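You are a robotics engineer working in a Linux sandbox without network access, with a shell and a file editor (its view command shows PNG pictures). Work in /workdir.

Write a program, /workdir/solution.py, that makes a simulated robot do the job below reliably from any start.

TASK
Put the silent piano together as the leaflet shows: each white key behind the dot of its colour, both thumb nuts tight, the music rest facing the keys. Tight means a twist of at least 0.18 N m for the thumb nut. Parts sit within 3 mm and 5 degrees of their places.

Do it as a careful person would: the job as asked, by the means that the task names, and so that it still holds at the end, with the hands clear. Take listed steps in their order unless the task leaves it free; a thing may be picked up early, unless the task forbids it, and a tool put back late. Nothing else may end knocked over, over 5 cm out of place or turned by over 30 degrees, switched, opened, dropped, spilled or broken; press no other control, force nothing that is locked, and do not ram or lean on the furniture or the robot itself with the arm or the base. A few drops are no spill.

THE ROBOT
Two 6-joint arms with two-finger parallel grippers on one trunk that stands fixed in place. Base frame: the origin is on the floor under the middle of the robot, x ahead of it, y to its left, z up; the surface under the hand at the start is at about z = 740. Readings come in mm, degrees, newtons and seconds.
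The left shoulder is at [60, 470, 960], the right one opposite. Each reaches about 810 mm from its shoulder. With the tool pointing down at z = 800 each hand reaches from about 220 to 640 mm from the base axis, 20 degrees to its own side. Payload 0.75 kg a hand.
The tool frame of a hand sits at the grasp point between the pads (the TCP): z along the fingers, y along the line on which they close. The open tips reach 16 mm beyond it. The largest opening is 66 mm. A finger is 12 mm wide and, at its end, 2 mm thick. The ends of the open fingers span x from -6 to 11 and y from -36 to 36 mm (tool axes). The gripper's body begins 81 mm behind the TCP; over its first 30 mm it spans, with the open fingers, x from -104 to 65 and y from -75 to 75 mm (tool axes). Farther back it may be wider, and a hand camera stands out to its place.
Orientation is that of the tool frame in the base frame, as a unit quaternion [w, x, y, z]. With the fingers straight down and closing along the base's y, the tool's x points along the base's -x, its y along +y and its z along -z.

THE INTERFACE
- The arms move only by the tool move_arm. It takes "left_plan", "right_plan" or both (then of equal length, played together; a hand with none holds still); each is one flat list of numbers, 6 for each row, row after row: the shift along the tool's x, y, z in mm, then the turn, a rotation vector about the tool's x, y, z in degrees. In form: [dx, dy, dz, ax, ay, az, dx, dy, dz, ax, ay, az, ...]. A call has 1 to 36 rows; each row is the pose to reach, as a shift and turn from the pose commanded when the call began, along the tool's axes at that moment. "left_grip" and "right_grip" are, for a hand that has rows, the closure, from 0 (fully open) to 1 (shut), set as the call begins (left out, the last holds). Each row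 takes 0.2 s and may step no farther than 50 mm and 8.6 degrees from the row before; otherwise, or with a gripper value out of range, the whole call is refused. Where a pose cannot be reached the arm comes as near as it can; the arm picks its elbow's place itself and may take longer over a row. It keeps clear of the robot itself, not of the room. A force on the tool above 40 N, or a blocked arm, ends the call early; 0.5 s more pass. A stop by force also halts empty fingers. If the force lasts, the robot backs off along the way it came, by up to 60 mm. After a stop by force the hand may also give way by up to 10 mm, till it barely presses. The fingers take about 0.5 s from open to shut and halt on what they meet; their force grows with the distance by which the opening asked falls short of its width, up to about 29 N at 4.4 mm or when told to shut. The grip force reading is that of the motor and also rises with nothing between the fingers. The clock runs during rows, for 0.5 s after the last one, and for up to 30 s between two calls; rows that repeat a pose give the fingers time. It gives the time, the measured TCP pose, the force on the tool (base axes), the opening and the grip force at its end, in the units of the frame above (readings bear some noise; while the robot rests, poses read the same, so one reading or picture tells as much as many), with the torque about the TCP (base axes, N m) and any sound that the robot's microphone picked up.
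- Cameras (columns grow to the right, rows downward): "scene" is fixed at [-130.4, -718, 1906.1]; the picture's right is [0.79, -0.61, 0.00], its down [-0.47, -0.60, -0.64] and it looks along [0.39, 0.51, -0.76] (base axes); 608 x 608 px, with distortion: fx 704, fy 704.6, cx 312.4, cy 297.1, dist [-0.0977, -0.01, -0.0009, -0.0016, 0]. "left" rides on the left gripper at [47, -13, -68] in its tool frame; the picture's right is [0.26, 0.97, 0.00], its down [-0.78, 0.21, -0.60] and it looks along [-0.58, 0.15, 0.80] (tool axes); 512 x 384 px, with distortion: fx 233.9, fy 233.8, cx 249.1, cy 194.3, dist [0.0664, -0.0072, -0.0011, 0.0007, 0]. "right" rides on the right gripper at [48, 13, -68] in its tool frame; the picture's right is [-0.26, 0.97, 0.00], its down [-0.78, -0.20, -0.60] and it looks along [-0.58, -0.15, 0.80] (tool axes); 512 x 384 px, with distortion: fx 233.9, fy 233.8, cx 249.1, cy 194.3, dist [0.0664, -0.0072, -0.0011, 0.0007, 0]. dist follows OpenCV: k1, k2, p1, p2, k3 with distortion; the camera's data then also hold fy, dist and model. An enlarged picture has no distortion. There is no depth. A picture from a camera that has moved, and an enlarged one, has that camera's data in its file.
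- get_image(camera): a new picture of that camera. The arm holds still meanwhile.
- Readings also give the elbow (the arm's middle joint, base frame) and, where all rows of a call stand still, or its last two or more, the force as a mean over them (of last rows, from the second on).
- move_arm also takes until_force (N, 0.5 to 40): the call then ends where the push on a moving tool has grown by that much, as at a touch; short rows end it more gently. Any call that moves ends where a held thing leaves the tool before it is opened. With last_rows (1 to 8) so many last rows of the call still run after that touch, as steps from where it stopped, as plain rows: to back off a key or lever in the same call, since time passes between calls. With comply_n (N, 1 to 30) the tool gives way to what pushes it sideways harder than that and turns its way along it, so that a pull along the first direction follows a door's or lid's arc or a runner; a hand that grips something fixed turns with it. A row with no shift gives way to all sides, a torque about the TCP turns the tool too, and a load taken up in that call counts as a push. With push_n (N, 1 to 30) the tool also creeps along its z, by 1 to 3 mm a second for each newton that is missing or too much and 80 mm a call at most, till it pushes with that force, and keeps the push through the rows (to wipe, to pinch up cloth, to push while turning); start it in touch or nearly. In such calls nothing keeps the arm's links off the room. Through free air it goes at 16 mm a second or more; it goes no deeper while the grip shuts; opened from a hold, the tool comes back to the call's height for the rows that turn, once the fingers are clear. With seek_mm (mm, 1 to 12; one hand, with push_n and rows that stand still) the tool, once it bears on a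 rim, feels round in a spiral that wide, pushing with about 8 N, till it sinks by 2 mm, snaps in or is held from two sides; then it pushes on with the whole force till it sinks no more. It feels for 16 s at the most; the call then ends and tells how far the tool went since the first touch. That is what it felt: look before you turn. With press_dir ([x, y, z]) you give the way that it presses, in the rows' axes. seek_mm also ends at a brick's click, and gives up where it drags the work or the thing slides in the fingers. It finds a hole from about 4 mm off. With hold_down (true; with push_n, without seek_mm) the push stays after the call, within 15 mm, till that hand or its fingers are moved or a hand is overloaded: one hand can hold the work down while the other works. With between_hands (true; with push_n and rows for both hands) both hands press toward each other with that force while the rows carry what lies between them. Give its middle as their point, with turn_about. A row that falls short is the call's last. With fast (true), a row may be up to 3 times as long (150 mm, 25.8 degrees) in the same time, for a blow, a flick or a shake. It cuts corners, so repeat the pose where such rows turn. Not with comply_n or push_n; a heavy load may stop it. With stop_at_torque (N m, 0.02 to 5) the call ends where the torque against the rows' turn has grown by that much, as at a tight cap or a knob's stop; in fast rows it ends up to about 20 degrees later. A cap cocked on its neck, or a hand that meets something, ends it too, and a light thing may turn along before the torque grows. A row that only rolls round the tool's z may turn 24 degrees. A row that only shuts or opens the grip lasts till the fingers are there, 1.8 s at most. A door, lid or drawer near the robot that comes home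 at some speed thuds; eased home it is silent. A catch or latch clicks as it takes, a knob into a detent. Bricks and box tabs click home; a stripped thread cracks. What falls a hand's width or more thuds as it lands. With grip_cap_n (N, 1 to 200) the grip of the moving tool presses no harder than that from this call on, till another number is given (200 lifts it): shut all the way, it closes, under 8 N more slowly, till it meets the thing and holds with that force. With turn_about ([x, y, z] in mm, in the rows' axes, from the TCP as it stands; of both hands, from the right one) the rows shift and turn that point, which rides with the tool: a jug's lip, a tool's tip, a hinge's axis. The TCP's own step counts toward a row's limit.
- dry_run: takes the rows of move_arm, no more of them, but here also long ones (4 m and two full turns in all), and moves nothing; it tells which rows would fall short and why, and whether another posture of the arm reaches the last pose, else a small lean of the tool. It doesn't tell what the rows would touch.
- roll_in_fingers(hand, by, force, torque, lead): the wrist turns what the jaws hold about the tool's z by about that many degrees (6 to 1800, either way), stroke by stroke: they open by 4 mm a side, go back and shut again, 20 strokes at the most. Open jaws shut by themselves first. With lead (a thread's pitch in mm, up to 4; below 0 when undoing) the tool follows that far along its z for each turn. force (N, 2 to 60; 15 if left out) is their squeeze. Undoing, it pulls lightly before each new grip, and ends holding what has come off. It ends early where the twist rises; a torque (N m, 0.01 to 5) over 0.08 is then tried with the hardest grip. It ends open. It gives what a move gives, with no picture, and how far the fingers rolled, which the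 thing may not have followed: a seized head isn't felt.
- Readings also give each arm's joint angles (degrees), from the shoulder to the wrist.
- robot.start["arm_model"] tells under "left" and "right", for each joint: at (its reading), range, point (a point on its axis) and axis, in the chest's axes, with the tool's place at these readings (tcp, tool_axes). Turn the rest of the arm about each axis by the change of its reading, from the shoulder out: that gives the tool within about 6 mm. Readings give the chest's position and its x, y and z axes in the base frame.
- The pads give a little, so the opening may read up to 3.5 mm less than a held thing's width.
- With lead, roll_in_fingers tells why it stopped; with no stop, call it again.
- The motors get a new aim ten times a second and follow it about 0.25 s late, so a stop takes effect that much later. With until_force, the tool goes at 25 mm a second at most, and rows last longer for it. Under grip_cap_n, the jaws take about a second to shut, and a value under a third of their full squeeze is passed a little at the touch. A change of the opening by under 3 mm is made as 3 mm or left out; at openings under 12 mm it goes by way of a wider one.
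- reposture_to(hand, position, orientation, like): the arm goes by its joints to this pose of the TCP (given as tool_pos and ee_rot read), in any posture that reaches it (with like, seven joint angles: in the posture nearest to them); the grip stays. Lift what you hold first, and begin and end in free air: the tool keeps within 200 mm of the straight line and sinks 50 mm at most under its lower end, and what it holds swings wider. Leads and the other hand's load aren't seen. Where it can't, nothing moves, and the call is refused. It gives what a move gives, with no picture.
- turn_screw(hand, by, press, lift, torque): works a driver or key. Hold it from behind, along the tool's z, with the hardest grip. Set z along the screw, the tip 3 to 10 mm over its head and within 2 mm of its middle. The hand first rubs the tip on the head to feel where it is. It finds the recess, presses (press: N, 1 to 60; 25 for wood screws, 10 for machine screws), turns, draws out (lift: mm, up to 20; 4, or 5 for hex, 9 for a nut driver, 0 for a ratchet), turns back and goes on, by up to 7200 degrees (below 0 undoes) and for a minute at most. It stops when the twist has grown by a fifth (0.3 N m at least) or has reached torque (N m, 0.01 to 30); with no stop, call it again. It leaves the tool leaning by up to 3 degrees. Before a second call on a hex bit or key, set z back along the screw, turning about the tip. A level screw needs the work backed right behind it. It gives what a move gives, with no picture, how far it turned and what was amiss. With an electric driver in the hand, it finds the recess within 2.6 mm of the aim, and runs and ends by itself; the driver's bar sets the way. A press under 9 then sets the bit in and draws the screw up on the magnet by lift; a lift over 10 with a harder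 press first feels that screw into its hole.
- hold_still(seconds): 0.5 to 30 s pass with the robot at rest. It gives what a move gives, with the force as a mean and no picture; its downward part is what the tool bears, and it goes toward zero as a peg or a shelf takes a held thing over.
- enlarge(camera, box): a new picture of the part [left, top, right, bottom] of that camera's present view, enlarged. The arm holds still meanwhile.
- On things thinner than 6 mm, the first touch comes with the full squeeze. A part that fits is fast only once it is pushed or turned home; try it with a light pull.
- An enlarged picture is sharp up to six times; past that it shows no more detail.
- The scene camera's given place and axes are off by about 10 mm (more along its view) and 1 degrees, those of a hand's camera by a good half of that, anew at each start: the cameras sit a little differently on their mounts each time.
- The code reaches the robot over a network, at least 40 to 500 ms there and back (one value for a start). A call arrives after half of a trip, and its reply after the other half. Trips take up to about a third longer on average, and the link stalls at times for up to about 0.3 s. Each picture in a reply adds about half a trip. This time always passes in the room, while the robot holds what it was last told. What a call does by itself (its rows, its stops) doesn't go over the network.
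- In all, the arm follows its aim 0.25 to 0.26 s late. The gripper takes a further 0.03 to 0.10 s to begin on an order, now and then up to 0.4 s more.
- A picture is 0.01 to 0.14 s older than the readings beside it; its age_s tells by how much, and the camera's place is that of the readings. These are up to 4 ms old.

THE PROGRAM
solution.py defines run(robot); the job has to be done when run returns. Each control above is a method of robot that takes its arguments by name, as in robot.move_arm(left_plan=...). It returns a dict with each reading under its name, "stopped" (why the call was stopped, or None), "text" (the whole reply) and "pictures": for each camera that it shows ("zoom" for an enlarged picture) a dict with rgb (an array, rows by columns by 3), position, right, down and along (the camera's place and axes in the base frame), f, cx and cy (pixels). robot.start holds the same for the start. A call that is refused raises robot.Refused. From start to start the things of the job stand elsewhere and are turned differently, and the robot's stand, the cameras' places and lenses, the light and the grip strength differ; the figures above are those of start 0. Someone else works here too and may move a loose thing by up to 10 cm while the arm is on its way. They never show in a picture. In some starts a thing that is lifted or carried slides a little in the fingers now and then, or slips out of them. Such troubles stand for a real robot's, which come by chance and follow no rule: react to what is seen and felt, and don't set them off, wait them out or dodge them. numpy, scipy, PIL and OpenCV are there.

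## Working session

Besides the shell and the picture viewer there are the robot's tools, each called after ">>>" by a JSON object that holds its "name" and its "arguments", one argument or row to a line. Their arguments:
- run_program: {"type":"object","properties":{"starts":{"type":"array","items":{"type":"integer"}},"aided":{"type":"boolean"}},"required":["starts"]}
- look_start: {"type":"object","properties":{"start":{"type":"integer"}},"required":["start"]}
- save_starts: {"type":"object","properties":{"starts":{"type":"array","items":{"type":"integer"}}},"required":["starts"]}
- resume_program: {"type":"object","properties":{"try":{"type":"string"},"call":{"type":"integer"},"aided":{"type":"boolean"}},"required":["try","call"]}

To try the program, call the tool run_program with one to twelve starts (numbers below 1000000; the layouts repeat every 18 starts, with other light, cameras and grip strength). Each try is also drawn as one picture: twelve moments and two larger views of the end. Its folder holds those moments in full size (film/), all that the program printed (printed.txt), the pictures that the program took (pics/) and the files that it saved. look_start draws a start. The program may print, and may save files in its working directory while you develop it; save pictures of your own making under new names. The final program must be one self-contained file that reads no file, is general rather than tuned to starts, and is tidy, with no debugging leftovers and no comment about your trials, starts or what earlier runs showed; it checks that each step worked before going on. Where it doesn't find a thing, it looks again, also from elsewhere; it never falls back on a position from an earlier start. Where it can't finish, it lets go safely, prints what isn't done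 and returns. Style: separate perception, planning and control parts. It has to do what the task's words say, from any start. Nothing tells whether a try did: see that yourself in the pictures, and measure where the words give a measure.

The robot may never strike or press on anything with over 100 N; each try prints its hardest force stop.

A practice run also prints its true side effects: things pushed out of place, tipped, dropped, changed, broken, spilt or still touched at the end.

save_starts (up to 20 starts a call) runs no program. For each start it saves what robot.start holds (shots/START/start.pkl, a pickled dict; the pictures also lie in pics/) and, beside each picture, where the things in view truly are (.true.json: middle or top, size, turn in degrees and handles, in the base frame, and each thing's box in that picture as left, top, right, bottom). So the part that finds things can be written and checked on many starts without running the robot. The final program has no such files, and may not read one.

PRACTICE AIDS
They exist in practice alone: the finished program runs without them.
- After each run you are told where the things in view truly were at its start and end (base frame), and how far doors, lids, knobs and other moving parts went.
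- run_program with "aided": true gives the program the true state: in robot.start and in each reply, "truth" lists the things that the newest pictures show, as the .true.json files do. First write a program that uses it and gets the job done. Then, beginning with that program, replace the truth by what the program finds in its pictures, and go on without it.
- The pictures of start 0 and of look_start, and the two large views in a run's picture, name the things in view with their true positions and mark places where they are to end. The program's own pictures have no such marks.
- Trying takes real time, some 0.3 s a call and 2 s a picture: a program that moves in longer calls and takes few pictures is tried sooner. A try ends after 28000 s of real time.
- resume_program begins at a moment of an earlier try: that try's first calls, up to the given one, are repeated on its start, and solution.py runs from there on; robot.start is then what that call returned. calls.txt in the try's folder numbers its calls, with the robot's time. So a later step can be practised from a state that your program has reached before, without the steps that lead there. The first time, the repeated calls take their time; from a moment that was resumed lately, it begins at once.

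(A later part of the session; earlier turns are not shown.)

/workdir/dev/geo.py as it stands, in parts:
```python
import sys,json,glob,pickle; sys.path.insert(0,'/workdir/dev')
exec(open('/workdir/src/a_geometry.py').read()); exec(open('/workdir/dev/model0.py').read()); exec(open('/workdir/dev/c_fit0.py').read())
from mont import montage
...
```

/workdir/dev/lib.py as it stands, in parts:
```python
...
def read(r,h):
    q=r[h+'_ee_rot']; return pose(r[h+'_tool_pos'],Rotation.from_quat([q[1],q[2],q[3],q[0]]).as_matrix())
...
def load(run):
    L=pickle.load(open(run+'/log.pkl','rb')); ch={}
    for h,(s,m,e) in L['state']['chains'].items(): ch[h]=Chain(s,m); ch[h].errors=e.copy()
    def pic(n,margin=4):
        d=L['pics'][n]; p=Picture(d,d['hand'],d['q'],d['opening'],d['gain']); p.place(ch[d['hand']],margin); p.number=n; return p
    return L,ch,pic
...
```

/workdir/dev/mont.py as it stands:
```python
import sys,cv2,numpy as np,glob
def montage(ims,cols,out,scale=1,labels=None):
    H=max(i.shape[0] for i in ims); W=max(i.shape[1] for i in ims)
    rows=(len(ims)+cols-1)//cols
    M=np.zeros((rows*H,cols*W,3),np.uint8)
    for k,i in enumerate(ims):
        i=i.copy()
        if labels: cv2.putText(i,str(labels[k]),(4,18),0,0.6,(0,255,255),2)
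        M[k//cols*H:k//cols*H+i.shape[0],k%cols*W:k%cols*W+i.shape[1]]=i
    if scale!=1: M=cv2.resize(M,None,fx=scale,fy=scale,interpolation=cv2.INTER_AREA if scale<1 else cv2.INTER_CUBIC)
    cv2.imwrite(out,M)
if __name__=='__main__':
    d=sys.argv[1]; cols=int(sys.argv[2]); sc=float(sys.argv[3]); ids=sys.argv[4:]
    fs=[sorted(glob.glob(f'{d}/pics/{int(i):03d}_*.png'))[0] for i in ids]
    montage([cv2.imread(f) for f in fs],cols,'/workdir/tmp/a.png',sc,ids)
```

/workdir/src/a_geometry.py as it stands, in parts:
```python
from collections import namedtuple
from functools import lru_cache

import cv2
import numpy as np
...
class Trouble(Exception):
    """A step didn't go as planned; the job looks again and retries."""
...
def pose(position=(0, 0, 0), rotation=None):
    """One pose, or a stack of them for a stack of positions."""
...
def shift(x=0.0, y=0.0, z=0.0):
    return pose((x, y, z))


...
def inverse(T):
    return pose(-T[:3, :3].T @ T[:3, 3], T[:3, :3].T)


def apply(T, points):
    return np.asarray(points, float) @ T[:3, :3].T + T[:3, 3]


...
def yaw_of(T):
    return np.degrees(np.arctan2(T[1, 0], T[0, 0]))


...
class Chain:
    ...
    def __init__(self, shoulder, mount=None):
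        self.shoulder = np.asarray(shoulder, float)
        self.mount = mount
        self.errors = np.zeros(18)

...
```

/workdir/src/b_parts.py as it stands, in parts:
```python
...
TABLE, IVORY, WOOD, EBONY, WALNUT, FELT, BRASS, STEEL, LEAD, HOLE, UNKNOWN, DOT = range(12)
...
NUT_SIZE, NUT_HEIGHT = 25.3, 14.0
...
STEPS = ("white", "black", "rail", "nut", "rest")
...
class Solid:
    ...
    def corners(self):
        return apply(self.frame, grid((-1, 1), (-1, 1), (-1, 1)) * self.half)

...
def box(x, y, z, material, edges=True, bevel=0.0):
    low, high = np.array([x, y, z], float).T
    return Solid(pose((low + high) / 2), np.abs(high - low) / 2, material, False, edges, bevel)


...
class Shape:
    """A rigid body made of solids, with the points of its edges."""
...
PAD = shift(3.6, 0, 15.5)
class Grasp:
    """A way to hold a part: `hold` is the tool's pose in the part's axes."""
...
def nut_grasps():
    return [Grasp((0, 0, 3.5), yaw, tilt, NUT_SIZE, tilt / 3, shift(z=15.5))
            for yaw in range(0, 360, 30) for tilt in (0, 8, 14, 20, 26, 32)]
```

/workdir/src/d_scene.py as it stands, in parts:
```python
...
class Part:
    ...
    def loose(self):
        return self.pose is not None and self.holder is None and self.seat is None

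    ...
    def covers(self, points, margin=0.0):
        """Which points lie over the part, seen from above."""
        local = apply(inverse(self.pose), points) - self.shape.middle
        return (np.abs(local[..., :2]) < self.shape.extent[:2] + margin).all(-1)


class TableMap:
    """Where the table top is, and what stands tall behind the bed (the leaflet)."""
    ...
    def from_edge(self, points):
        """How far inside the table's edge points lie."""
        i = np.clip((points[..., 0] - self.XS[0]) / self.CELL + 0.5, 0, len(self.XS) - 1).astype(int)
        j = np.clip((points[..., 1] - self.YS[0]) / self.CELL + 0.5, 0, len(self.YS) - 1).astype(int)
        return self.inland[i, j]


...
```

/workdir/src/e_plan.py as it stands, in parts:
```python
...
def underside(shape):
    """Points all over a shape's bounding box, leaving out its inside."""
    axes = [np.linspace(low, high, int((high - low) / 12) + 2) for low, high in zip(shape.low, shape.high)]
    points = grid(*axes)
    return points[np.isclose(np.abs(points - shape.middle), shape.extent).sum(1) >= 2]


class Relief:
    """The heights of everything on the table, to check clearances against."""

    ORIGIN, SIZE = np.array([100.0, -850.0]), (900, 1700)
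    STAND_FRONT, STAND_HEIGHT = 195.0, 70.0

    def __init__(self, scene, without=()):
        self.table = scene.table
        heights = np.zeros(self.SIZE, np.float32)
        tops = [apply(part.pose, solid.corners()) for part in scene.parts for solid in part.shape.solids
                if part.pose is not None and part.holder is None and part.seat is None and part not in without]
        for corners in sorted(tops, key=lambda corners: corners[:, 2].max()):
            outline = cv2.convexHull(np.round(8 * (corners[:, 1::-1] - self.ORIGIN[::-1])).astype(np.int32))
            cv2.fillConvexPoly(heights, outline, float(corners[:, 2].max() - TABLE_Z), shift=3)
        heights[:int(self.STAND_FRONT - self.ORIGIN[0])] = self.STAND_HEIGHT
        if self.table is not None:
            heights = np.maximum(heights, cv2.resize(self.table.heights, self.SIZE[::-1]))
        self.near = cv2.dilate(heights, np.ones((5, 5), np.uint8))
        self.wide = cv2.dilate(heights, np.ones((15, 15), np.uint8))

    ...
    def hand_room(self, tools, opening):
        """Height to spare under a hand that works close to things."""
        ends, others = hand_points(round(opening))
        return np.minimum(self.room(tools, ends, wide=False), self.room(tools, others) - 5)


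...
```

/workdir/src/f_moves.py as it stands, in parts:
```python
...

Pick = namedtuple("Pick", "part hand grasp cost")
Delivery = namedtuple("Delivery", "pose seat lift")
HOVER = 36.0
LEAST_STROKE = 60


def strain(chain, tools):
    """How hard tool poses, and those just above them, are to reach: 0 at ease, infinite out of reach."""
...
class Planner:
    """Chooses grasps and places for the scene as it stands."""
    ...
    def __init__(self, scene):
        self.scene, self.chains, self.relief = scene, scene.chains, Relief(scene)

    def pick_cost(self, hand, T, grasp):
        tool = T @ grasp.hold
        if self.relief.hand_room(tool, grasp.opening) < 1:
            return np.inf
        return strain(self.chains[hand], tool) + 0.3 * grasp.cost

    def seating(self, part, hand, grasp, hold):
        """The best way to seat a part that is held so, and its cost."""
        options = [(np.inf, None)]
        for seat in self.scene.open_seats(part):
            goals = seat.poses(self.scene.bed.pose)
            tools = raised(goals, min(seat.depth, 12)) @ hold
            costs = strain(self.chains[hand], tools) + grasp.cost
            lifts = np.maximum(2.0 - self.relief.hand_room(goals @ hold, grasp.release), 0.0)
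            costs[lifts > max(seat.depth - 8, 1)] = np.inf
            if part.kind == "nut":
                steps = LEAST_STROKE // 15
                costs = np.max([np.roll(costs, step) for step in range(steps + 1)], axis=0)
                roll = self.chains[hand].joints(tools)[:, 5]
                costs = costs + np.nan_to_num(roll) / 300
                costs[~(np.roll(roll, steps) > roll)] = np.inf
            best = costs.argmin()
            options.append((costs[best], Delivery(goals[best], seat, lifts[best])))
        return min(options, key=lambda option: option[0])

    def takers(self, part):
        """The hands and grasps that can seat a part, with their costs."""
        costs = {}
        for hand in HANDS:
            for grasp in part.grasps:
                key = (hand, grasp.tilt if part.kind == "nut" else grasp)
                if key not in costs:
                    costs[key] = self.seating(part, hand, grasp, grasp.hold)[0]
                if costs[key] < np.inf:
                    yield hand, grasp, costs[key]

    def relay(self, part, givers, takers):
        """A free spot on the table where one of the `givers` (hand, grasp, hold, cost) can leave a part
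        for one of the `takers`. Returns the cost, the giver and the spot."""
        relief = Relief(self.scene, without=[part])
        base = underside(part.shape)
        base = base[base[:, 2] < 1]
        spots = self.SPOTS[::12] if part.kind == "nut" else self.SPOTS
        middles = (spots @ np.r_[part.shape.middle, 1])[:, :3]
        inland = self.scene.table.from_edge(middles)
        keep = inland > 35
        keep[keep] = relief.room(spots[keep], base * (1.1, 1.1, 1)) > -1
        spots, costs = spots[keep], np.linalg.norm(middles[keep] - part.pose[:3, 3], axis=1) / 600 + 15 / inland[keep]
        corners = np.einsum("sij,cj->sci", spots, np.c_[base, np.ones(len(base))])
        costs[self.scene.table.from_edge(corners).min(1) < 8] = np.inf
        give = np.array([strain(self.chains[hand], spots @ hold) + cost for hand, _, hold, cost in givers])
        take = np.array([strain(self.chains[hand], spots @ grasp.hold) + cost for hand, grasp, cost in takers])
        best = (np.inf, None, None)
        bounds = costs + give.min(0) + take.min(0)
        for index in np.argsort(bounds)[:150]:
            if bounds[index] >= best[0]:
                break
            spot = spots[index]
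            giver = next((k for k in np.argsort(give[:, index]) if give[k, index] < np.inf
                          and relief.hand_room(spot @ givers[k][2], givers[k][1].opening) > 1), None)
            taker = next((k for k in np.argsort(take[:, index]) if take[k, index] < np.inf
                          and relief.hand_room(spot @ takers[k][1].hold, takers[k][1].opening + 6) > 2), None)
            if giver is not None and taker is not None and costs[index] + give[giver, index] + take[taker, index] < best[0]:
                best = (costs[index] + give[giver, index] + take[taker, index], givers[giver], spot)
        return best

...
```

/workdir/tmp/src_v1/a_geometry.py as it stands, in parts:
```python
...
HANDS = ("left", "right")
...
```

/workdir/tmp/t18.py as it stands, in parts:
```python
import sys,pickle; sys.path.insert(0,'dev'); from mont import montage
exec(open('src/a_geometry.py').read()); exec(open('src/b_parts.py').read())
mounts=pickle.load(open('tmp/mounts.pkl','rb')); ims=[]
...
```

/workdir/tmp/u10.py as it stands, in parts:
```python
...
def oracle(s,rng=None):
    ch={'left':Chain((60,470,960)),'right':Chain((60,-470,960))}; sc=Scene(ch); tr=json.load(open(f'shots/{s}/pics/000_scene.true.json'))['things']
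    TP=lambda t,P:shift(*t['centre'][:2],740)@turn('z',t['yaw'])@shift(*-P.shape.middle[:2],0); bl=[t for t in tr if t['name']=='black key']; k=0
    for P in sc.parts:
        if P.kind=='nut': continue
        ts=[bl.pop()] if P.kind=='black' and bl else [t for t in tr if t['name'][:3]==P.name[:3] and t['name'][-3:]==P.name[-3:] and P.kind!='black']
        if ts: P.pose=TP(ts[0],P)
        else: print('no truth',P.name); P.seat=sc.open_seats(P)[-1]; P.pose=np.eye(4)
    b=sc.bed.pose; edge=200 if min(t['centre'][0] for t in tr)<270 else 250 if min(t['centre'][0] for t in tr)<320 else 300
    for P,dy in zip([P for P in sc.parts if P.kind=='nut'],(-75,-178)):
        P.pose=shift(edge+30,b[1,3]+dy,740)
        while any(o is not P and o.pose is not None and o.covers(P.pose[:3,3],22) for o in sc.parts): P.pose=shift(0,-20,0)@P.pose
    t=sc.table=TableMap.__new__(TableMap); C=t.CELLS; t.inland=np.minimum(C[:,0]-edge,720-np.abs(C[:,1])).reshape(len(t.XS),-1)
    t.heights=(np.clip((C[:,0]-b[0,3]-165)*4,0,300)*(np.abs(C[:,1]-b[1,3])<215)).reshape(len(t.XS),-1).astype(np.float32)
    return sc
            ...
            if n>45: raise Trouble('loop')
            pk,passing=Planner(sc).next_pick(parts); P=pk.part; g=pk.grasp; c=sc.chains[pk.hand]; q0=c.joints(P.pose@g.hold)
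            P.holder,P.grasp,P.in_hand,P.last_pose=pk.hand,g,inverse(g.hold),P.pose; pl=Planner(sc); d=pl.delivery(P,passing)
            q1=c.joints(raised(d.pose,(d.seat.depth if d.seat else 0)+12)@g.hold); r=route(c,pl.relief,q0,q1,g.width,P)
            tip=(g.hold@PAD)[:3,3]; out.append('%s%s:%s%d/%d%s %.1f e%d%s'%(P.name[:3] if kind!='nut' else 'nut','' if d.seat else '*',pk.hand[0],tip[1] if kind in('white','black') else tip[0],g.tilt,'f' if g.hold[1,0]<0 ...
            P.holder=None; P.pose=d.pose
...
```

View /workdir/start0/pics/000_scene.png

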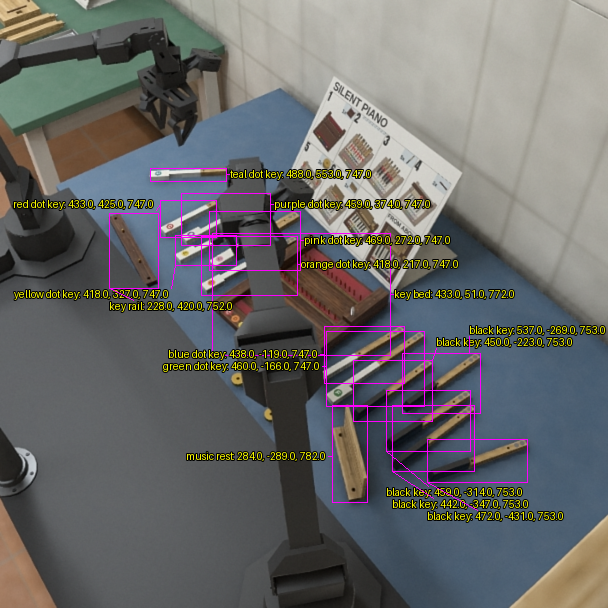

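```bash
cd /workdir; python3 - <<'E'
s=open('src/b_parts.py').read()
s=s.replace("""Grasp((0, 0, 3.5), yaw, tilt, NUT_SIZE, tilt / 3, shift(z=15.5))
            for yaw in range(0, 360, 30) for tilt in (0, 8, 14, 20, 26, 32)]""","""Grasp((0, 0, 3.5), yaw, -tilt, NUT_SIZE, tilt / 6, shift(z=15.5))
            for yaw in range(0, 360, 30) for tilt in (0, 8, 14, 20, 26, 32, 37)]""")
open('src/b_parts.py','w').write(s)
E
cat > tmp/v2.py <<'E'
exec(open('/workdir/tmp/u10.py').read().split("if __name__")[0])
def desc(h,g,kind):
    tip=(g.hold@PAD)[:3,3]; return '%s%d/%d%s'%(h[0],tip[1] if kind in('white','black') else tip[0],g.tilt,'f' if g.hold[1,0]<0 and kind in('white','black') else '')
for s in map(int,sys.argv[1:]):
    sc=oracle(s); pl=Planner(sc); print(s,sc.bed.pose[:2,3])
    for P in sc.parts[1:10]+sc.parts[14:15]:
        tk=sorted(pl.takers(P),key=lambda t:t[2])
        gv=sorted([(h,g,pl.pick_cost(h,P.pose,g)) for h in HANDS for g in P.grasps],key=lambda t:t[2]); gv=[g for g in gv if g[2]<np.inf]
        d=sorted([(c+pl.pick_cost(h,P.pose,g),desc(h,g,P.kind)) for h,g,c in tk])
        print('  ',P.name[:6],np.round(P.pose[:2,3]),'takers',[sum(t[0]==h for t in tk) for h in HANDS],[(desc(h,g,P.kind),round(float(c),1)) for h,g,c in tk[:2]],'givers',[sum(t[0]==h for t in gv) for h in HANDS],'direct',[(round(float(c),1),n) for c,n in d[:1]])
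E
python3 tmp/v2.py 0 7 9
```

```text
0 [433.  51.]
   red ke [444. 430.] takers [59, 0] [('l-20/22', 0.1), ('l-36/22', 0.2)] givers [53, 0] direct [(0.7, 'l-20/22f')]
   orange [430. 217.] takers [95, 0] [('l-20/22', 0.1), ('l-36/22', 0.2)] givers [74, 0] direct [(0.3, 'l-20/22')]
   yellow [430. 323.] takers [89, 12] [('l-20/22', 0.1), ('l-36/22', 0.2)] givers [92, 0] direct [(0.5, 'l-20/12')]
   green  [ 472. -161.] takers [82, 17] [('l-20/22', 0.1), ('l-36/22', 0.2)] givers [0, 84] direct [(0.8, 'r-36/38')]
   teal k [499. 548.] takers [72, 30] [('l-20/22', 0.1), ('l-36/22', 0.2)] givers [114, 0] direct [(0.1, 'l-20/22')]
   blue k [ 449. -121.] takers [58, 42] [('l-20/22', 0.1), ('r-20/22', 0.1)] givers [0, 73] direct [(0.1, 'r-20/22')]
   purple [471. 369.] takers [39, 53] [('r-20/22', 0.1), ('r-36/22', 0.2)] givers [86, 0] direct [(1.1, 'l-36/12')]
   pink k [480. 273.] takers [25, 43] [('r-20/22', 0.1), ('r-36/22', 0.2)] givers [86, 0] direct [(0.9, 'l-36/38')]
   black  [ 460. -427.] takers [89, 43] [('l-23/22', 0.1), ('r-23/22', 0.1)] givers [0, 77] direct [(0.4, 'r-24/12')]
   key ra [228. 420.] takers [84, 34] [('l-68/12', 0.2), ('l-82/12', 0.2)] givers [0, 0] direct [(inf, 'l-68/-12')]
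7 [533.  51.]
   red ke [465. 432.] takers [44, 0] [('l-20/22', 0.1), ('l-36/22', 0.2)] givers [47, 0] direct [(1.2, 'l-36/0f')]
   orange [518. 213.] takers [54, 0] [('l-20/22', 0.1), ('l-36/22', 0.2)] givers [73, 0] direct [(0.1, 'l-20/22')]
   yellow [545. 305.] takers [44, 0] [('l-20/22', 0.1), ('l-36/22', 0.2)] givers [73, 0] direct [(0.4, 'l-36/12')]
   green  [ 530. -170.] takers [39, 1] [('l-20/22', 0.1), ('l-36/22', 0.2)] givers [0, 53] direct [(inf, 'l-100/-25f')]
   teal k [479. 569.] takers [29, 5] [('l-36/22', 0.3), ('l-20/30', 0.3)] givers [117, 0] direct [(0.4, 'l-36/22')]
   blue k [ 579. -120.] takers [17, 12] [('l-36/38', 0.7), ('l-52/30', 0.7)] givers [0, 42] direct [(1.1, 'r-36/38')]
   purple [536. 368.] takers [7, 19] [('r-36/30', 0.5), ('r-36/38', 0.5)] givers [81, 0] direct [(2.5, 'l-52/38')]
   pink k [580. 259.] takers [1, 25] [('r-20/30', 0.4), ('r-36/30', 0.4)] givers [72, 0] direct [(4.2, 'l-100/35')]
   black  [ 559. -413.] takers [54, 13] [('l-23/22', 0.1), ('l-24/12', 0.2)] givers [0, 63] direct [(4.5, 'r-40/-25f')]
   key ra [353. 219.] takers [36, 0] [('l-82/22', 0.3), ('l82/22', 0.3)] givers [39, 0] direct [(0.3, 'l-82/22')]
9 [ 532. -149.]
   red ke [526. 245.] takers [0, 32] [('r-20/22', 0.1), ('r-36/22', 0.2)] givers [89, 0] direct [(inf, 'r-100/-25f')]
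   orange [455.  33.] takers [0, 47] [('r-20/22', 0.1), ('r-36/22', 0.2)] givers [59, 28] direct [(0.4, 'r-36/22')]
   yellow [528. 124.] takers [0, 58] [('r-20/22', 0.1), ('r-36/22', 0.2)] givers [62, 0] direct [(inf, 'r-100/-25f')]
   green  [ 521. -376.] takers [0, 61] [('r-20/22', 0.1), ('r-36/22', 0.2)] givers [0, 75] direct [(0.3, 'r-20/12')]
   teal k [519. 331.] takers [0, 67] [('r-20/22', 0.1), ('r-36/22', 0.2)] givers [104, 0] direct [(inf, 'r-100/-25')]
   blue k [ 613. -327.] takers [0, 73] [('r-20/22', 0.1), ('r-36/22', 0.2)] givers [0, 52] direct [(0.1, 'r-20/22')]
   purple [574. 164.] takers [0, 78] [('r-20/22', 0.1), ('r-36/22', 0.2)] givers [58, 0] direct [(inf, 'r-100/-25')]
   pink k [571.  86.] takers [0, 53] [('r-20/22', 0.1), ('r-36/22', 0.2)] givers [34, 0] direct [(inf, 'r-100/-25')]
   black  [ 433. -611.] takers [0, 69] [('r-23/22', 0.1), ('r-24/12', 0.2)] givers [0, 44] direct [(1.0, 'r-24/0')]
   key ra [343. 198.] takers [0, 68] [('r-68/12', 0.2), ('r-82/12', 0.2)] givers [73, 7] direct [(0.8, 'r82/30')]
```

```bash
cd /workdir; python3 - <<'E'
s=open('src/e_plan.py').read()
s=s.replace("""    STAND_FRONT, STAND_HEIGHT = 195.0, 70.0
""","""    ARM_FOOT = ((125, 25.0), (80, 250.0))
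""")
s=s.replace("""        heights[:int(self.STAND_FRONT - self.ORIGIN[0])] = self.STAND_HEIGHT
""","""        for chain in scene.chains.values():
            for radius, height in self.ARM_FOOT:
                cv2.circle(heights, np.round(chain.shoulder[1::-1] - self.ORIGIN[::-1]).astype(int).tolist(), radius, height, -1)
""")
open('src/e_plan.py','w').write(s)
E
(python3 tmp/u10.py 0 2 3 6 1 > tmp/o1.txt &  python3 tmp/u10.py 7 9 10 12 17 > tmp/o2.txt; wait); cat tmp/o1.txt tmp/o2.txt | cut -c1-900
```

```text
0 [433.  51.] 12s 19 tea:l-20/22 0.1 e70 | blu:r-20/22 0.1 e55 | ora:l-20/22 0.3 e90 | yel:l-20/12 0.5 e76 | red:l-20/22f 0.7 e58 | gre:r-36/38 0.8 e52 | pin:l-36/38 0.9 e52 | pur:l-36/12 1.1 e41 | bla:r-23/22 0.2 e62 | bla:r-40/12 0.8 e43 | bla:r-56/12 2.5 e34 | bla*:r-24/0 0.7 e100 | bla:l-23/22 0.1 e61 | bla*:r-24/0 0.8 e100 | bla:l-23/22 0.1 e61 | key:l-68/12 0.2 e77 | nut:l3/0 -0.5 e72 | nut:r3/-8 1.8 e46 | mus:r0/42 1.8 e36
2 [487.  10.] 9s 12 ora:l-20/22 0.1 e69 | blu:r-20/22 0.1 e55 | yel:l-20/22 0.3 e59 | tea:l-36/22 0.4 e47 | red:l-20/0f 1.2 e49 | gre:r-36/30 1.3 e45 | pur:l-52/38 3.0 e39 | pin:l-100/35 4.9 e37 NOROUTE | bla:r-24/12 0.3 e49 | bla:r-40/12 0.8 e43 | bla:r-23/22 2.1 e36 | TROUBLE no hand can get at the black key
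3 [365. -41.] 6s 7 ora:l-20/22 0.1 e76 | blu:r-20/22 0.3 e95 | yel:l-20/12 0.3 e61 | gre:r-20/12 0.3 e75 | red:l-20/12 0.4 e80 | tea:l-36/-12f 1.9 e42 | TROUBLE no hand can get at the purple key
6 [361.  49.] 7s 8 pin:l-20/12 0.3 e80 | yel:l-20/12 0.4 e47 | ora:l-20/0 0.6 e51 | red:l-20/22f 0.7 e63 | tea:l-20/22f 0.7 e92 | pur:l-20/22f 0.7 e98 | gre:r-36/22f 0.8 e56 | TROUBLE no hand can get at the blue key
1 [ 519. -164.] 9s 22 gre:r-20/22 0.2 e80 | blu:r-20/0 0.7 e68 | ora:r-36/38 1.2 e52 | pin*:l-36/22 1.5 e59 | pin:r-52/30 1.6 e47 | yel*:l-36/22 1.1 e49 | yel:r-36/22 0.4 e52 | pur*:l-20/22 1.0 e60 | pur:r-36/30 0.8 e53 | red*:l-20/22 1.1 e60 | red:r-36/30 0.8 e53 | tea*:l-20/22 1.2 e60 | tea:r-36/30 0.8 e53 | bla:r-24/12 0.2 e56 | bla:r-24/12f 0.7 e53 | bla:r-24/12f 0.9 e45 | bla:r-24/0f 1.1 e57 | bla:r-24/0f 1.3 e44 | key:r68/12 0.2 e65 | nut:r3/0 -0.5 e64 | nut:r0/-26 5.7 e44 | mus:r28/15 0.5 e48
7 [533.  51.] 6s 8 ora:l-20/22 0.1 e68 | tea:l-36/22 0.4 e48 | yel:l-36/12 0.4 e52 | blu:r-36/38 1.1 e47 | red:l-36/0f 1.2 e52 | pur:l-52/38 2.5 e44 | pin:l-100/35 4.2 e45 | TROUBLE no hand can get at the green key
9 [ 532. -149.] 13s 22 blu:r-20/22 0.1 e85 | gre:r-20/12 0.3 e64 | ora:r-36/22 0.4 e54 | pin*:l-36/22 0.9 e60 | pin:r-36/22 0.6 e50 | yel*:l-20/22 0.5 e62 | yel:r-20/22 0.2 e59 | pur*:l-20/22 0.6 e62 | pur:r-20/22 0.2 e59 | red*:l-20/22 0.7 e62 | red:r-20/22 0.2 e57 | tea*:l-20/22 0.8 e62 | tea:r-20/22 0.2 e59 | bla:r-40/12 0.6 e55 | bla:r-24/0 1.0 e58 | bla:r-24/12 1.0 e58 | bla:r-24/0f 1.1 e61 | bla:r-24/0f 1.1 e47 | key:r82/30 0.8 e55 | nut:r3/0 -0.5 e51 | nut:r0/-32 7.2 e42 | mus:r0/42 0.7 e50
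10 [402. -89.] 14s 20 ora:l-20/22 0.2 e53 | blu:r-20/12 0.3 e93 | red:l-20/12 0.3 e56 | gre:r-20/12 0.3 e81 | yel:l-36/30 0.7 e49 | pin*:l-20/22 0.7 e86 NOROUTE | pin:r-36/22 0.3 e58 | pur*:l-20/12 0.7 e93 | pur:r-36/22 0.3 e58 | tea*:l-20/22 0.9 e93 | tea:r-20/22 0.2 e56 | bla:r-24/22f 0.6 e58 | bla:r-24/22f 0.6 e65 | bla:r-24/22f 0.7 e48 | bla:r-24/12f 0.9 e46 | bla:r-24/0 1.0 e53 | key:l68/22 0.3 e55 | nut:r3/0 -0.5 e86 | nut:r3/-14 3.4 e44 | mus:r0/15 0.0 e68
12 [502. -49.] 10s 22 blu:r-20/22 0.1 e71 | red:l-20/22 0.4 e53 | gre:r-36/12 0.5 e48 | ora:l-36/30 0.5 e52 | yel:l-52/38 1.5 e48 | pin*:l-20/22f 2.2 e67 | pin:r-68/38 2.0 e49 | pur*:l-20/12 2.2 e92 | pur:r-100/35 3.5 e56 | tea*:l-20/22f 2.4 e77 | tea:r-100/35 3.4 e59 | bla:r-24/12 0.2 e57 | bla:r-56/12 0.8 e60 | bla:r-40/0f 1.3 e50 | bla:r-56/12 1.9 e44 | bla*:r-24/12f 0.7 e68 | bla:r-24/38 0.6 e54 | key:l82/-25 2.0 e42 | nut:r3/0 0.8 e34 | nut*:r0/-26 5.2 e50 | nut:l3/-14 3.3 e41 | mus:r0/52 1.1 e45
17 [534. -53.] 3s 6 blu:r-20/22 0.1 e62 | gre:r-36/22 0.3 e50 | ora:l-36/38 0.9 e51 | red:l-36/22 1.2 e46 | yel:l-52/38 2.0 e41 | TROUBLE no hand can get at the teal key
```

```bash
cd /workdir; ls runs runs/008* | head -40; python3 - <<'E'
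exec(open('/workdir/dev/lib.py').read())
for f in sorted(glob.glob('cache/*.pkl')):
    k,S=pickle.load(open(f,'rb')); print(f,[(n[:5],np.round(T[:2,3]).tolist(),round(yaw_of(T))) for n,T,*_ in S['parts'] if T is not None and n[:5] in('key b','thumb','key r','music')])
    inl=S['table'][0]; print('edge',[TableMap.XS[np.argmax(inl[:,j]>0)] for j in (100,170,240)])
for s in range(18):
    tr=json.load(open(f'shots/{s}/pics/000_scene.true.json'))['things']; print(s,[(t['name'][:7],np.round(t['centre'][:2]).astype(int).tolist(),round(t['yaw'])) for t in tr if t['name'][:5] in('key b','thumb','key r','music')])
E
```

```text
runs:
002_start1
003_start0
004_start3
005_start3
006_start3
007_start0
007_start7
008_start0
008_start3
008_start6
008_start7
009_start0
009_start3

runs/008_start0:
calls.txt
film
film.png
log.pkl
notes.txt
pics
printed.txt
solution.py

runs/008_start3:
calls.txt
film
film.png
log.pkl
notes.txt
pics
printed.txt
solution.py

runs/008_start6:
calls.txt
film
film.png
log.pkl
cache/0.pkl [('key b', [436.0, 54.0], -84), ('key r', [229.0, 423.0], 83), ('thumb', [227.0, -22.0], -22), ('thumb', [234.0, -126.0], 76)]
edge [np.float64(190.0), np.float64(185.0), np.float64(185.0)]
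cache/3.pkl [('key b', [363.0, -45.0], -87), ('key r', [240.0, 229.0], 86), ('thumb', [267.0, -235.0], -26), ('thumb', [225.0, -327.0], 4)]
edge [np.float64(180.0), np.float64(180.0), np.float64(185.0)]
cache/6.pkl [('key b', [365.0, 44.0], 84), ('key r', [408.0, 147.0], -6), ('thumb', [335.0, 371.0], 1), ('thumb', [307.0, 370.0], 0)]
edge [np.float64(185.0), np.float64(185.0), np.float64(190.0)]
cache/7.pkl [('key b', [537.0, 53.0], -87), ('key r', [356.0, 221.0], -89), ('thumb', [351.0, -62.0], -27), ('thumb', [330.0, -120.0], -22)]
edge [np.float64(285.0), np.float64(285.0), np.float64(285.0)]
0 [('key bed', [433, 51], -84), ('key rai', [228, 420], 82), ('music r', [284, -289], -117)]
1 [('key bed', [519, -164], -91), ('key rai', [322, 37], -95), ('music r', [355, -501], -60)]
2 [('key bed', [487, 10], -89), ('key rai', [340, 302], -93), ('music r', [334, -342], -81)]
3 [('key bed', [365, -41], -86), ('key rai', [241, 233], -94), ('music r', [258, -447], -75)]
4 [('key bed', [512, -149], -86), ('key rai', [349, 197], -95), ('music r', [374, -576], -72)]
5 [('key bed', [495, -91], -93), ('key rai', [342, 290], 79), ('music r', [333, -448], -95)]
6 [('key bed', [361, 49], 85), ('key rai', [255, 476], 90), ('music r', [220, -331], -87)]
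7 [('key bed', [533, 51], -87), ('key rai', [353, 219], -89), ('music r', [395, -277], -80)]
8 [('key bed', [462, -92], -91), ('key rai', [264, 235], -90), ('music r', [305, -514], -108)]
9 [('key bed', [532, -149], -87), ('key rai', [343, 198], -86), ('music r', [355, -489], -95)]
10 [('key bed', [402, -89], -89), ('key rai', [224, 247], -89), ('music r', [273, -464], -109)]
11 [('key bed', [361, -64], -90), ('key rai', [248, 238], -96), ('music r', [259, -443], -100)]
12 [('key bed', [502, -49], -84), ('key rai', [676, 478], -177), ('music r', [368, -429], -117)]
13 [('key bed', [450, -96], -87), ('key rai', [336, 250], -81), ('music r', [369, -503], -100)]
14 [('key bed', [425, -101], -85), ('key rai', [297, 223], -95), ('music r', [320, -522], -78)]
15 [('key bed', [457, -91], -91), ('key rai', [272, 106], -85), ('music r', [354, -490], -85)]
16 [('key bed', [512, -153], -85), ('key rai', [341, 124], -95), ('music r', [331, -543], -89)]
17 [('key bed', [534, -53], -88), ('key rai', [338, 229], 85), ('music r', [344, -452], -115)]
```

```bash
cd /workdir; python3 - <<'E'
s=open('src/e_plan.py').read()
s=s.replace("""    def __init__(self, scene, without=()):
        self.table = scene.table
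        heights = np.zeros(self.SIZE, np.float32)
        tops = [apply(part.pose, solid.corners()) for part in scene.parts for solid in part.shape.solids
                if part.pose is not None and part.holder is None and part.seat is None and part not in without]
""","""    def __init__(self, scene, without=(), reserved=()):
        self.table = scene.table
        heights = np.zeros(self.SIZE, np.float32)
        bodies = [(part.shape, part.pose) for part in scene.parts if part.loose() and part not in without]
        tops = [apply(T, solid.corners()) for shape, T in [*bodies, *reserved] for solid in shape.solids]
""")
open('src/e_plan.py','w').write(s)
s=open('src/f_moves.py').read()
i=s.index('    def takers(self, part):')
s=s[:i]+'''    def takers(self, part):
        """The hands and grasps that can seat a part, with their costs."""
        if (part.kind, part.note) not in self.known_takers:
            costs, takers = {}, []
            for hand, grasp in product(HANDS, part.grasps):
                key = (hand, grasp.tilt if part.kind == "nut" else grasp)
                if key not in costs:
                    costs[key] = self.seating(part, hand, grasp, grasp.hold)[0]
                takers.append(Hold(hand, grasp, grasp.hold, costs[key]))
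            self.known_takers[part.kind, part.note] = [taker for taker in takers if taker.cost < np.inf]
        return self.known_takers[part.kind, part.note]

    def givers(self, part):
        """The hands and grasps that can lift a part from where it lies, with their costs."""
        givers = (Hold(hand, grasp, grasp.hold, self.pick_cost(hand, part.pose, grasp))
                  for hand, grasp in product(HANDS, part.grasps))
        return [giver for giver in givers if giver.cost < np.inf]

    def free_spots(self, part, relief):
        """Where on the table a part could lie, and what each place costs."""
        base = underside(part.shape)
        base = np.c_[base, np.ones(len(base))][base[:, 2] < 1]
        spots = self.SPOTS[::12] if part.kind == "nut" else self.SPOTS
        spots = spots[self.scene.table.from_edge(spots @ np.r_[part.shape.middle, 1]) > 30]
        spots = spots[self.scene.table.from_edge(base @ np.swapaxes(spots, 1, 2)).min(1) > 14]
        spots = spots[relief.room(spots, base[:, :3]) > -1]
        middles = (spots @ np.r_[part.shape.middle, 1])[:, :3]
        tight = relief.room(spots, base[:, :3] + 8 * np.sign(base[:, :3] - part.shape.middle) * (1, 1, 0)) < -1
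        return spots, np.linalg.norm(middles - part.pose[:3, 3], axis=1) / 600 + 15 / self.scene.table.from_edge(middles) + 0.5 * tight

    def relay(self, part, givers, without=(), reserved=()):
        """The best spot on the table for one of the `givers` to leave a part for a hand that can seat it."""
        relief, takers = Relief(self.scene, [part, *without], reserved), self.takers(part)
        spots, costs = self.free_spots(part, relief)
        best = Pick(part, None, None, np.inf, None)
        if not (givers and takers and len(spots)):
            return best
        give, take = (np.array([strain(self.chains[way.hand], spots @ way.hold) + way.cost for way in ways])
                      for ways in (givers, takers))

        def cheapest(ways, prices, spot, margin):
            free = (k for k in np.argsort(prices)[:np.isfinite(prices).sum()]
                    if relief.hand_room(spot @ ways[k].hold, ways[k].grasp.opening + margin) > 1)
            return next(((ways[k], prices[k]) for k in free), (None, np.inf))

        bounds = costs + give.min(0) + take.min(0)
        for index in np.argsort(bounds):
            if bounds[index] >= best.cost - 0.1:
                break
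            giver, price = cheapest(givers, give[:, index], spots[index], 0)
            cost = costs[index] + price + cheapest(takers, take[:, index], spots[index], 6)[1]
            if cost < best.cost:
                best = Pick(part, giver.hand, giver.grasp, cost, spots[index])
        return best

    def make_room(self, part):
        """The move that clears away what keeps a part from being passed on."""
        for kinds in (("nut",), ("nut", "rail"), STEPS):
            movable = [other for other in self.scene.parts if other.kind in kinds and other.loose() and other is not part]
            wish = self.relay(part, self.givers(part), movable)
            if wish.spot is not None:
                room = Shape([box(*np.c_[part.shape.low - (22, 10, 0), part.shape.high + (22, 10, 0)], UNKNOWN, False)])
                outline = apply(wish.spot, underside(room))
                for other in sorted(movable, key=lambda other: -other.covers(outline, 10).sum())[:2]:
                    pick = self.relay(other, self.givers(other), reserved=[(room, wish.spot)])
                    if pick.spot is not None and other.covers(outline, 10).any():
                        return pick
        raise Trouble(f"no hand can get the {part.name} to its place")

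    def next_pick(self, parts):
        """The part to fetch next, if need be only to pass it on by way of the table."""
        direct = [Pick(part, taker.hand, taker.grasp, taker.cost + self.pick_cost(taker.hand, part.pose, taker.grasp), None)
                  for part in parts for taker in self.takers(part)]
        if not direct:
            raise Trouble(f"no hand can reach the place of the {parts[0].name}")
        best = min(direct, key=lambda pick: pick.cost)
        for part in sorted(parts, key=lambda part: abs(part.pose[1, 3])):
            if best.cost > min((taker.cost for taker in self.takers(part)), default=np.inf) + RELAY_COST:
                pick = self.relay(part, self.givers(part))
                if pick.cost + RELAY_COST < best.cost:
                    return pick
        return best if best.cost < np.inf else self.make_room(min(parts, key=lambda part: abs(part.pose[1, 3])))

    def delivery(self, part):
        """Where the held part goes: to its seat if the hand can get it there, else to the table."""
        hold = inverse(part.in_hand)
        cost, delivery = self.seating(part, part.holder, part.grasp, hold)
        if cost < np.inf:
            return delivery
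        spot = self.relay(part, [Hold(part.holder, part.grasp, hold, 0.0)]).spot
        return Delivery(part.last_pose if spot is None else spot, None, 0.0)
'''
s=s.replace('''Pick = namedtuple("Pick", "part hand grasp cost")''','''Hold = namedtuple("Hold", "hand grasp hold cost")
Pick = namedtuple("Pick", "part hand grasp cost spot")''').replace("LEAST_STROKE = 60\n","LEAST_STROKE = 60\nRELAY_COST = 1.5\n")
s=s.replace("scene, scene.chains, Relief(scene)\n","scene, scene.chains, Relief(scene)\n        self.known_takers = {}\n")
s=s.replace("costs = costs + np.nan_to_num(roll) / 300","costs = costs + np.nan_to_num(roll + 170) / 600")
open('src/f_moves.py','w').write(s)
s=open('src/a_geometry.py').read().replace("from functools import lru_cache\n","from functools import lru_cache\nfrom itertools import product\n"); open('src/a_geometry.py','w').write(s)
s=open('tmp/u10.py').read()
s=s.replace("pk,passing=Planner","pk=Planner").replace("d=pl.delivery(P,passing)","d=pl.delivery(P) if pk.spot is None else Delivery(pk.spot,None,0)").replace("P.name[:3] if kind!='nut'","P.name[:3] if P.kind!='nut'").replace("if kind in('white','black')","if P.kind in('white','black')").replace("and kind in","and P.kind in")
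s=s.replace("edge=200 if","edge=190 if").replace("else 250 if","else 240 if").replace("else 300\n","else 290\n").replace("edge+30","edge+42")
open('tmp/u10.py','w').write(s)
E
(python3 tmp/u10.py 0 2 3 6 1 > tmp/o1.txt &  python3 tmp/u10.py 7 9 10 12 17 > tmp/o2.txt; wait); cat tmp/o1.txt tmp/o2.txt | cut -c1-900
```

```text
0 [433.  51.] 12s 20 tea:l-20/22 0.1 e70 | blu:r-20/22 0.1 e55 | ora:l-20/22 0.3 e90 | yel:l-20/12 0.5 e76 | red:l-20/22f 0.7 e58 | gre:r-36/38 0.8 e52 | pin:l-36/38 0.9 e52 | pur:l-36/12 1.1 e41 | bla:r-23/22 0.2 e62 | bla:r-40/12 0.8 e43 | bla*:r-24/0 0.7 e100 | bla:r-24/30 0.5 e48 | bla*:r-24/0 0.8 e100 | bla:l-23/22 0.1 e61 | bla*:r-24/0 0.9 e100 | bla:l-23/22 0.1 e61 | key:l-68/12 0.2 e77 | nut:l3/0 0.0 e71 | nut:r3/-8 2.1 e46 | mus:r0/42 1.8 e36
2 [487.  10.] 19s 46 ora:l-20/22 0.1 e69 | blu:r-20/22 0.1 e55 | yel:l-20/22 0.3 e59 | tea:l-36/22 0.4 e47 | red:l-20/0f 1.2 e49 | gre:r-36/30 1.3 e45 | pur:l-52/38 3.0 e39 | pin:l-100/35 4.9 e37 NOROUTE | bla:r-24/12 0.3 e49 | bla:r-40/12 0.8 e43 | bla*:r-24/12 0.6 e82 | bla:r-24/30 0.5 e48 | bla*:r-24/22f 1.6 e87 | bla:r-72/38 1.7 e48 NOROUTE | nut*:r0/0 2.2 e103 | bla*:r-56/12f 3.5 e80 | bla:l-72/38 2.3 e46 | key:l82/12 0.3 e47 | nut:r0/-8 2.3 e43 | nut*:r0/0 7.7 e101 | nut*:r0/0 7.4 e101 | nut*:r0/0 7.4 e101 | nut*:r0/0 7.4 e101 | nut*:r0/0 7.4 e101 | nut*:r0/0 7.4 e101 | nut*:r0/0 7.4 e101 | nut*:r0/0 7.4 e101 | nut*:r0/0 7.4 e101 | nut*:r0/0 7.4 e101 | nut*:r0/0 7.4 e101 | nut*:r0/0 7.4 e101 | nut*:r0/0 7.4 e101 | nut*:r0/0 7.4 e101 | nut*:r0/0 7.4 e101 | nut*:r0/0 7.4 e101 | nut*:r0/0 7.4 e101 | nut*:r0/0 7.4 e101 | nut*:r0/0 7.4 e101 | nut*:r0/0 7.4 e101 | nut*:r0/0 7.4 e101 | nu
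3 [365. -41.] 13s 20 ora:l-20/22 0.1 e76 | blu:r-20/22 0.3 e95 | yel:l-20/12 0.3 e61 | gre:r-20/12 0.3 e75 | red:l-20/12 0.4 e80 | tea:l-36/-12f 1.9 e42 | pin*:l-20/22 3.7 e108 | pin:r-100/35 3.7 e52 | pur*:l-20/12 2.2 e109 | pur:r-68/30 1.5 e50 | bla:r-24/38 0.5 e73 | bla:r-24/22f 0.6 e61 | bla:r-24/22f 0.6 e53 | bla:r-24/12f 0.7 e55 | bla:r-24/12 0.8 e67 | key:l68/12 0.2 e71 | nut:r0/0 0.0 e84 | nut*:r0/-8 2.4 e47 | nut:l0/0 0.0 e69 | mus:r0/15 0.0 e65
6 [361.  49.] 15s 20 pin:l-20/12 0.3 e80 | yel:l-20/12 0.4 e47 | ora:l-20/0 0.6 e51 | red:l-20/22f 0.7 e63 | tea:l-20/22f 0.7 e92 | pur:l-20/22f 0.7 e98 | gre:r-36/22f 0.8 e56 | blu*:r-20/0 2.5 e81 | blu:l54/22f 2.3 e50 | bla:r-24/12 0.2 e53 | bla:r-24/0 0.5 e52 | bla:r-24/22f 0.6 e51 | bla:r-24/38f 1.7 e44 | bla*:r-24/12 1.4 e100 | bla:l-23/22 0.4 e49 | key:l82/12 0.2 e108 | nut:r3/0 0.0 e83 | nut*:r0/-14 3.3 e115 | nut:l0/-8 2.2 e47 | mus:r0/15 0.0 e65
1 [ 519. -164.] 10s 22 gre:r-20/22 0.2 e80 | blu:r-20/0 0.7 e68 | ora:r-36/38 1.2 e52 | pin*:l-36/22 1.5 e59 | pin:r-52/30 1.6 e47 | yel*:l-36/22 1.1 e49 | yel:r-36/22 0.4 e52 | pur*:l-20/22 1.0 e60 | pur:r-36/30 0.8 e53 | red*:l-20/12 0.9 e67 | red:r-36/22 0.4 e54 | tea*:l-20/12 1.1 e67 | tea:r-36/22 0.4 e54 | bla:r-24/12 0.2 e56 | bla:r-24/12f 0.7 e53 | bla:r-24/12f 0.9 e45 | bla:r-24/0f 1.1 e57 | bla:r-24/0f 1.3 e44 | key:r68/12 0.2 e65 | nut:r3/0 0.0 e64 | nut:r0/-26 6.1 e44 | mus:r28/15 0.5 e48
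7 [533.  51.] 15s 25 ora:l-20/22 0.1 e68 | tea:l-36/22 0.4 e48 | yel:l-36/12 0.4 e52 | blu:r-36/38 1.1 e47 | red:l-36/0f 1.2 e52 | pur:l-52/38 2.5 e44 | pin:l-100/35 4.2 e45 | gre*:r-20/12 3.3 e79 | gre*:l-100/35 1.7 e64 | gre:l-20/22 0.1 e54 | bla*:r-24/12 0.9 e67 | bla:r-56/30 0.9 e51 | bla*:r-24/0 1.1 e71 | bla:l-40/22 0.7 e49 | bla*:r-40/12 1.1 e84 | bla:l-40/22 0.7 e49 | bla*:r-40/12 1.1 e84 | bla:l-40/22 0.7 e49 | bla*:r-40/12 1.3 e84 | bla:l-56/22 0.8 e48 | key:l-82/22 0.3 e51 | nut:l0/-8 2.1 e47 | nut:r0/-32 7.4 e52 | mus*:r0/15 1.3 e90 | mus:l-55/42 1.4 e51
9 [ 532. -149.] 12s 22 blu:r-20/22 0.1 e85 | gre:r-20/12 0.3 e64 | ora:r-36/22 0.4 e54 | pin*:l-36/22 0.9 e60 | pin:r-36/22 0.6 e50 | yel*:l-20/22 0.5 e62 | yel:r-20/22 0.2 e59 | pur*:l-20/22 0.6 e62 | pur:r-20/22 0.2 e59 | red*:l-20/22 0.7 e62 | red:r-20/22 0.2 e57 | tea*:l-20/22 0.8 e62 | tea:r-20/22 0.2 e59 | bla:r-40/12 0.6 e55 | bla:r-24/0 1.0 e58 | bla:r-24/12 1.0 e58 | bla:r-24/0f 1.1 e61 | bla:r-24/0f 1.1 e47 | key:r82/30 0.8 e55 | nut:r3/0 0.1 e51 | nut:r0/-32 7.6 e52 | mus:r0/42 0.7 e50
10 [402. -89.] 12s 20 ora:l-20/22 0.2 e53 | blu:r-20/12 0.3 e93 | red:l-20/12 0.3 e56 | gre:r-20/12 0.3 e81 | yel:l-36/30 0.7 e49 | pin*:l-20/22 0.7 e86 NOROUTE | pin:r-20/22 0.2 e56 | pur*:l-20/12 0.7 e93 | pur:r-36/22 0.3 e58 | tea*:l-20/22 0.9 e93 | tea:r-20/22 0.2 e56 | bla:r-24/22f 0.6 e58 | bla:r-24/22f 0.6 e65 | bla:r-24/22f 0.7 e48 | bla:r-24/12f 0.9 e46 | bla:r-24/0 1.0 e53 | key:l68/22 0.3 e55 | nut:r3/0 0.0 e86 | nut:r3/-14 3.8 e44 | mus:r0/15 0.0 e68
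12 [502. -49.] 13s 22 blu:r-20/22 0.1 e71 | red:l-20/22 0.4 e53 | gre:r-36/12 0.5 e48 | ora:l-36/30 0.5 e52 | yel:l-52/38 1.5 e48 | pin*:l-20/22f 1.8 e67 | pin:r-36/22 0.3 e56 | pur*:l-20/12 1.7 e86 | pur:r-36/38 1.4 e49 | tea*:l-20/22f 2.0 e72 | tea:r-36/38 1.4 e49 | bla:r-24/12 0.2 e57 | bla:r-56/12 0.8 e60 | bla:r-40/0f 1.3 e50 | bla:r-56/12 1.9 e44 | bla*:r-24/12f 0.7 e68 | bla:r-24/38 0.6 e54 | key:l82/-25 2.0 e42 | nut:r3/0 1.4 e34 | nut*:r3/0 3.6 e82 | nut:l-3/-14 3.9 e41 | mus:r0/52 1.1 e45
17 [534. -53.] 23s 46 blu:r-20/22 0.1 e62 | gre:r-36/22 0.3 e50 | ora:l-36/38 0.9 e51 | red:l-36/22 1.2 e46 | yel:l-52/38 2.0 e41 | pin*:l-36/12 2.2 e75 | pin:r-36/-25f 1.9 e64 | pur*:l-20/0 2.0 e60 | pur:r-68/22 1.0 e55 | tea*:l-20/0 2.5 e58 | tea:r-36/-25f 1.9 e61 | bla:r-24/12 0.2 e55 | bla:r-23/22 0.7 e60 | bla*:r-24/12f 0.4 e68 | bla:r-23/22 0.1 e50 | bla*:r-24/22f 0.9 e77 | bla*:r-24/12 0.8 e109 | bla*:r-24/12 0.8 e109 | bla*:r-24/12 0.8 e109 | bla*:r-24/12 0.8 e109 | bla*:r-24/12 0.8 e109 | bla*:r-24/12 0.8 e109 | bla*:r-24/12 0.8 e109 | bla*:r-24/12 0.8 e109 | bla*:r-24/12 0.8 e109 | bla*:r-24/12 0.8 e109 | bla*:r-24/12 0.8 e109 | bla*:r-24/12 0.8 e109 | bla*:r-24/12 0.8 e109 | bla*:r-24/12 0.8 e109 | bla*:r-24/12 0.8 e109 | bla*:r-24/12 0.8 e109 | bla*:r-24/12 0.8 e109 | bla*:r-24/12 0.8 e109 | bla*:r-24/12 0.8 e109 | bla*:r-24/12 0.8 e109 | bla*:r-24/12 0.8 e109 | bla*:r-24/12 
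```

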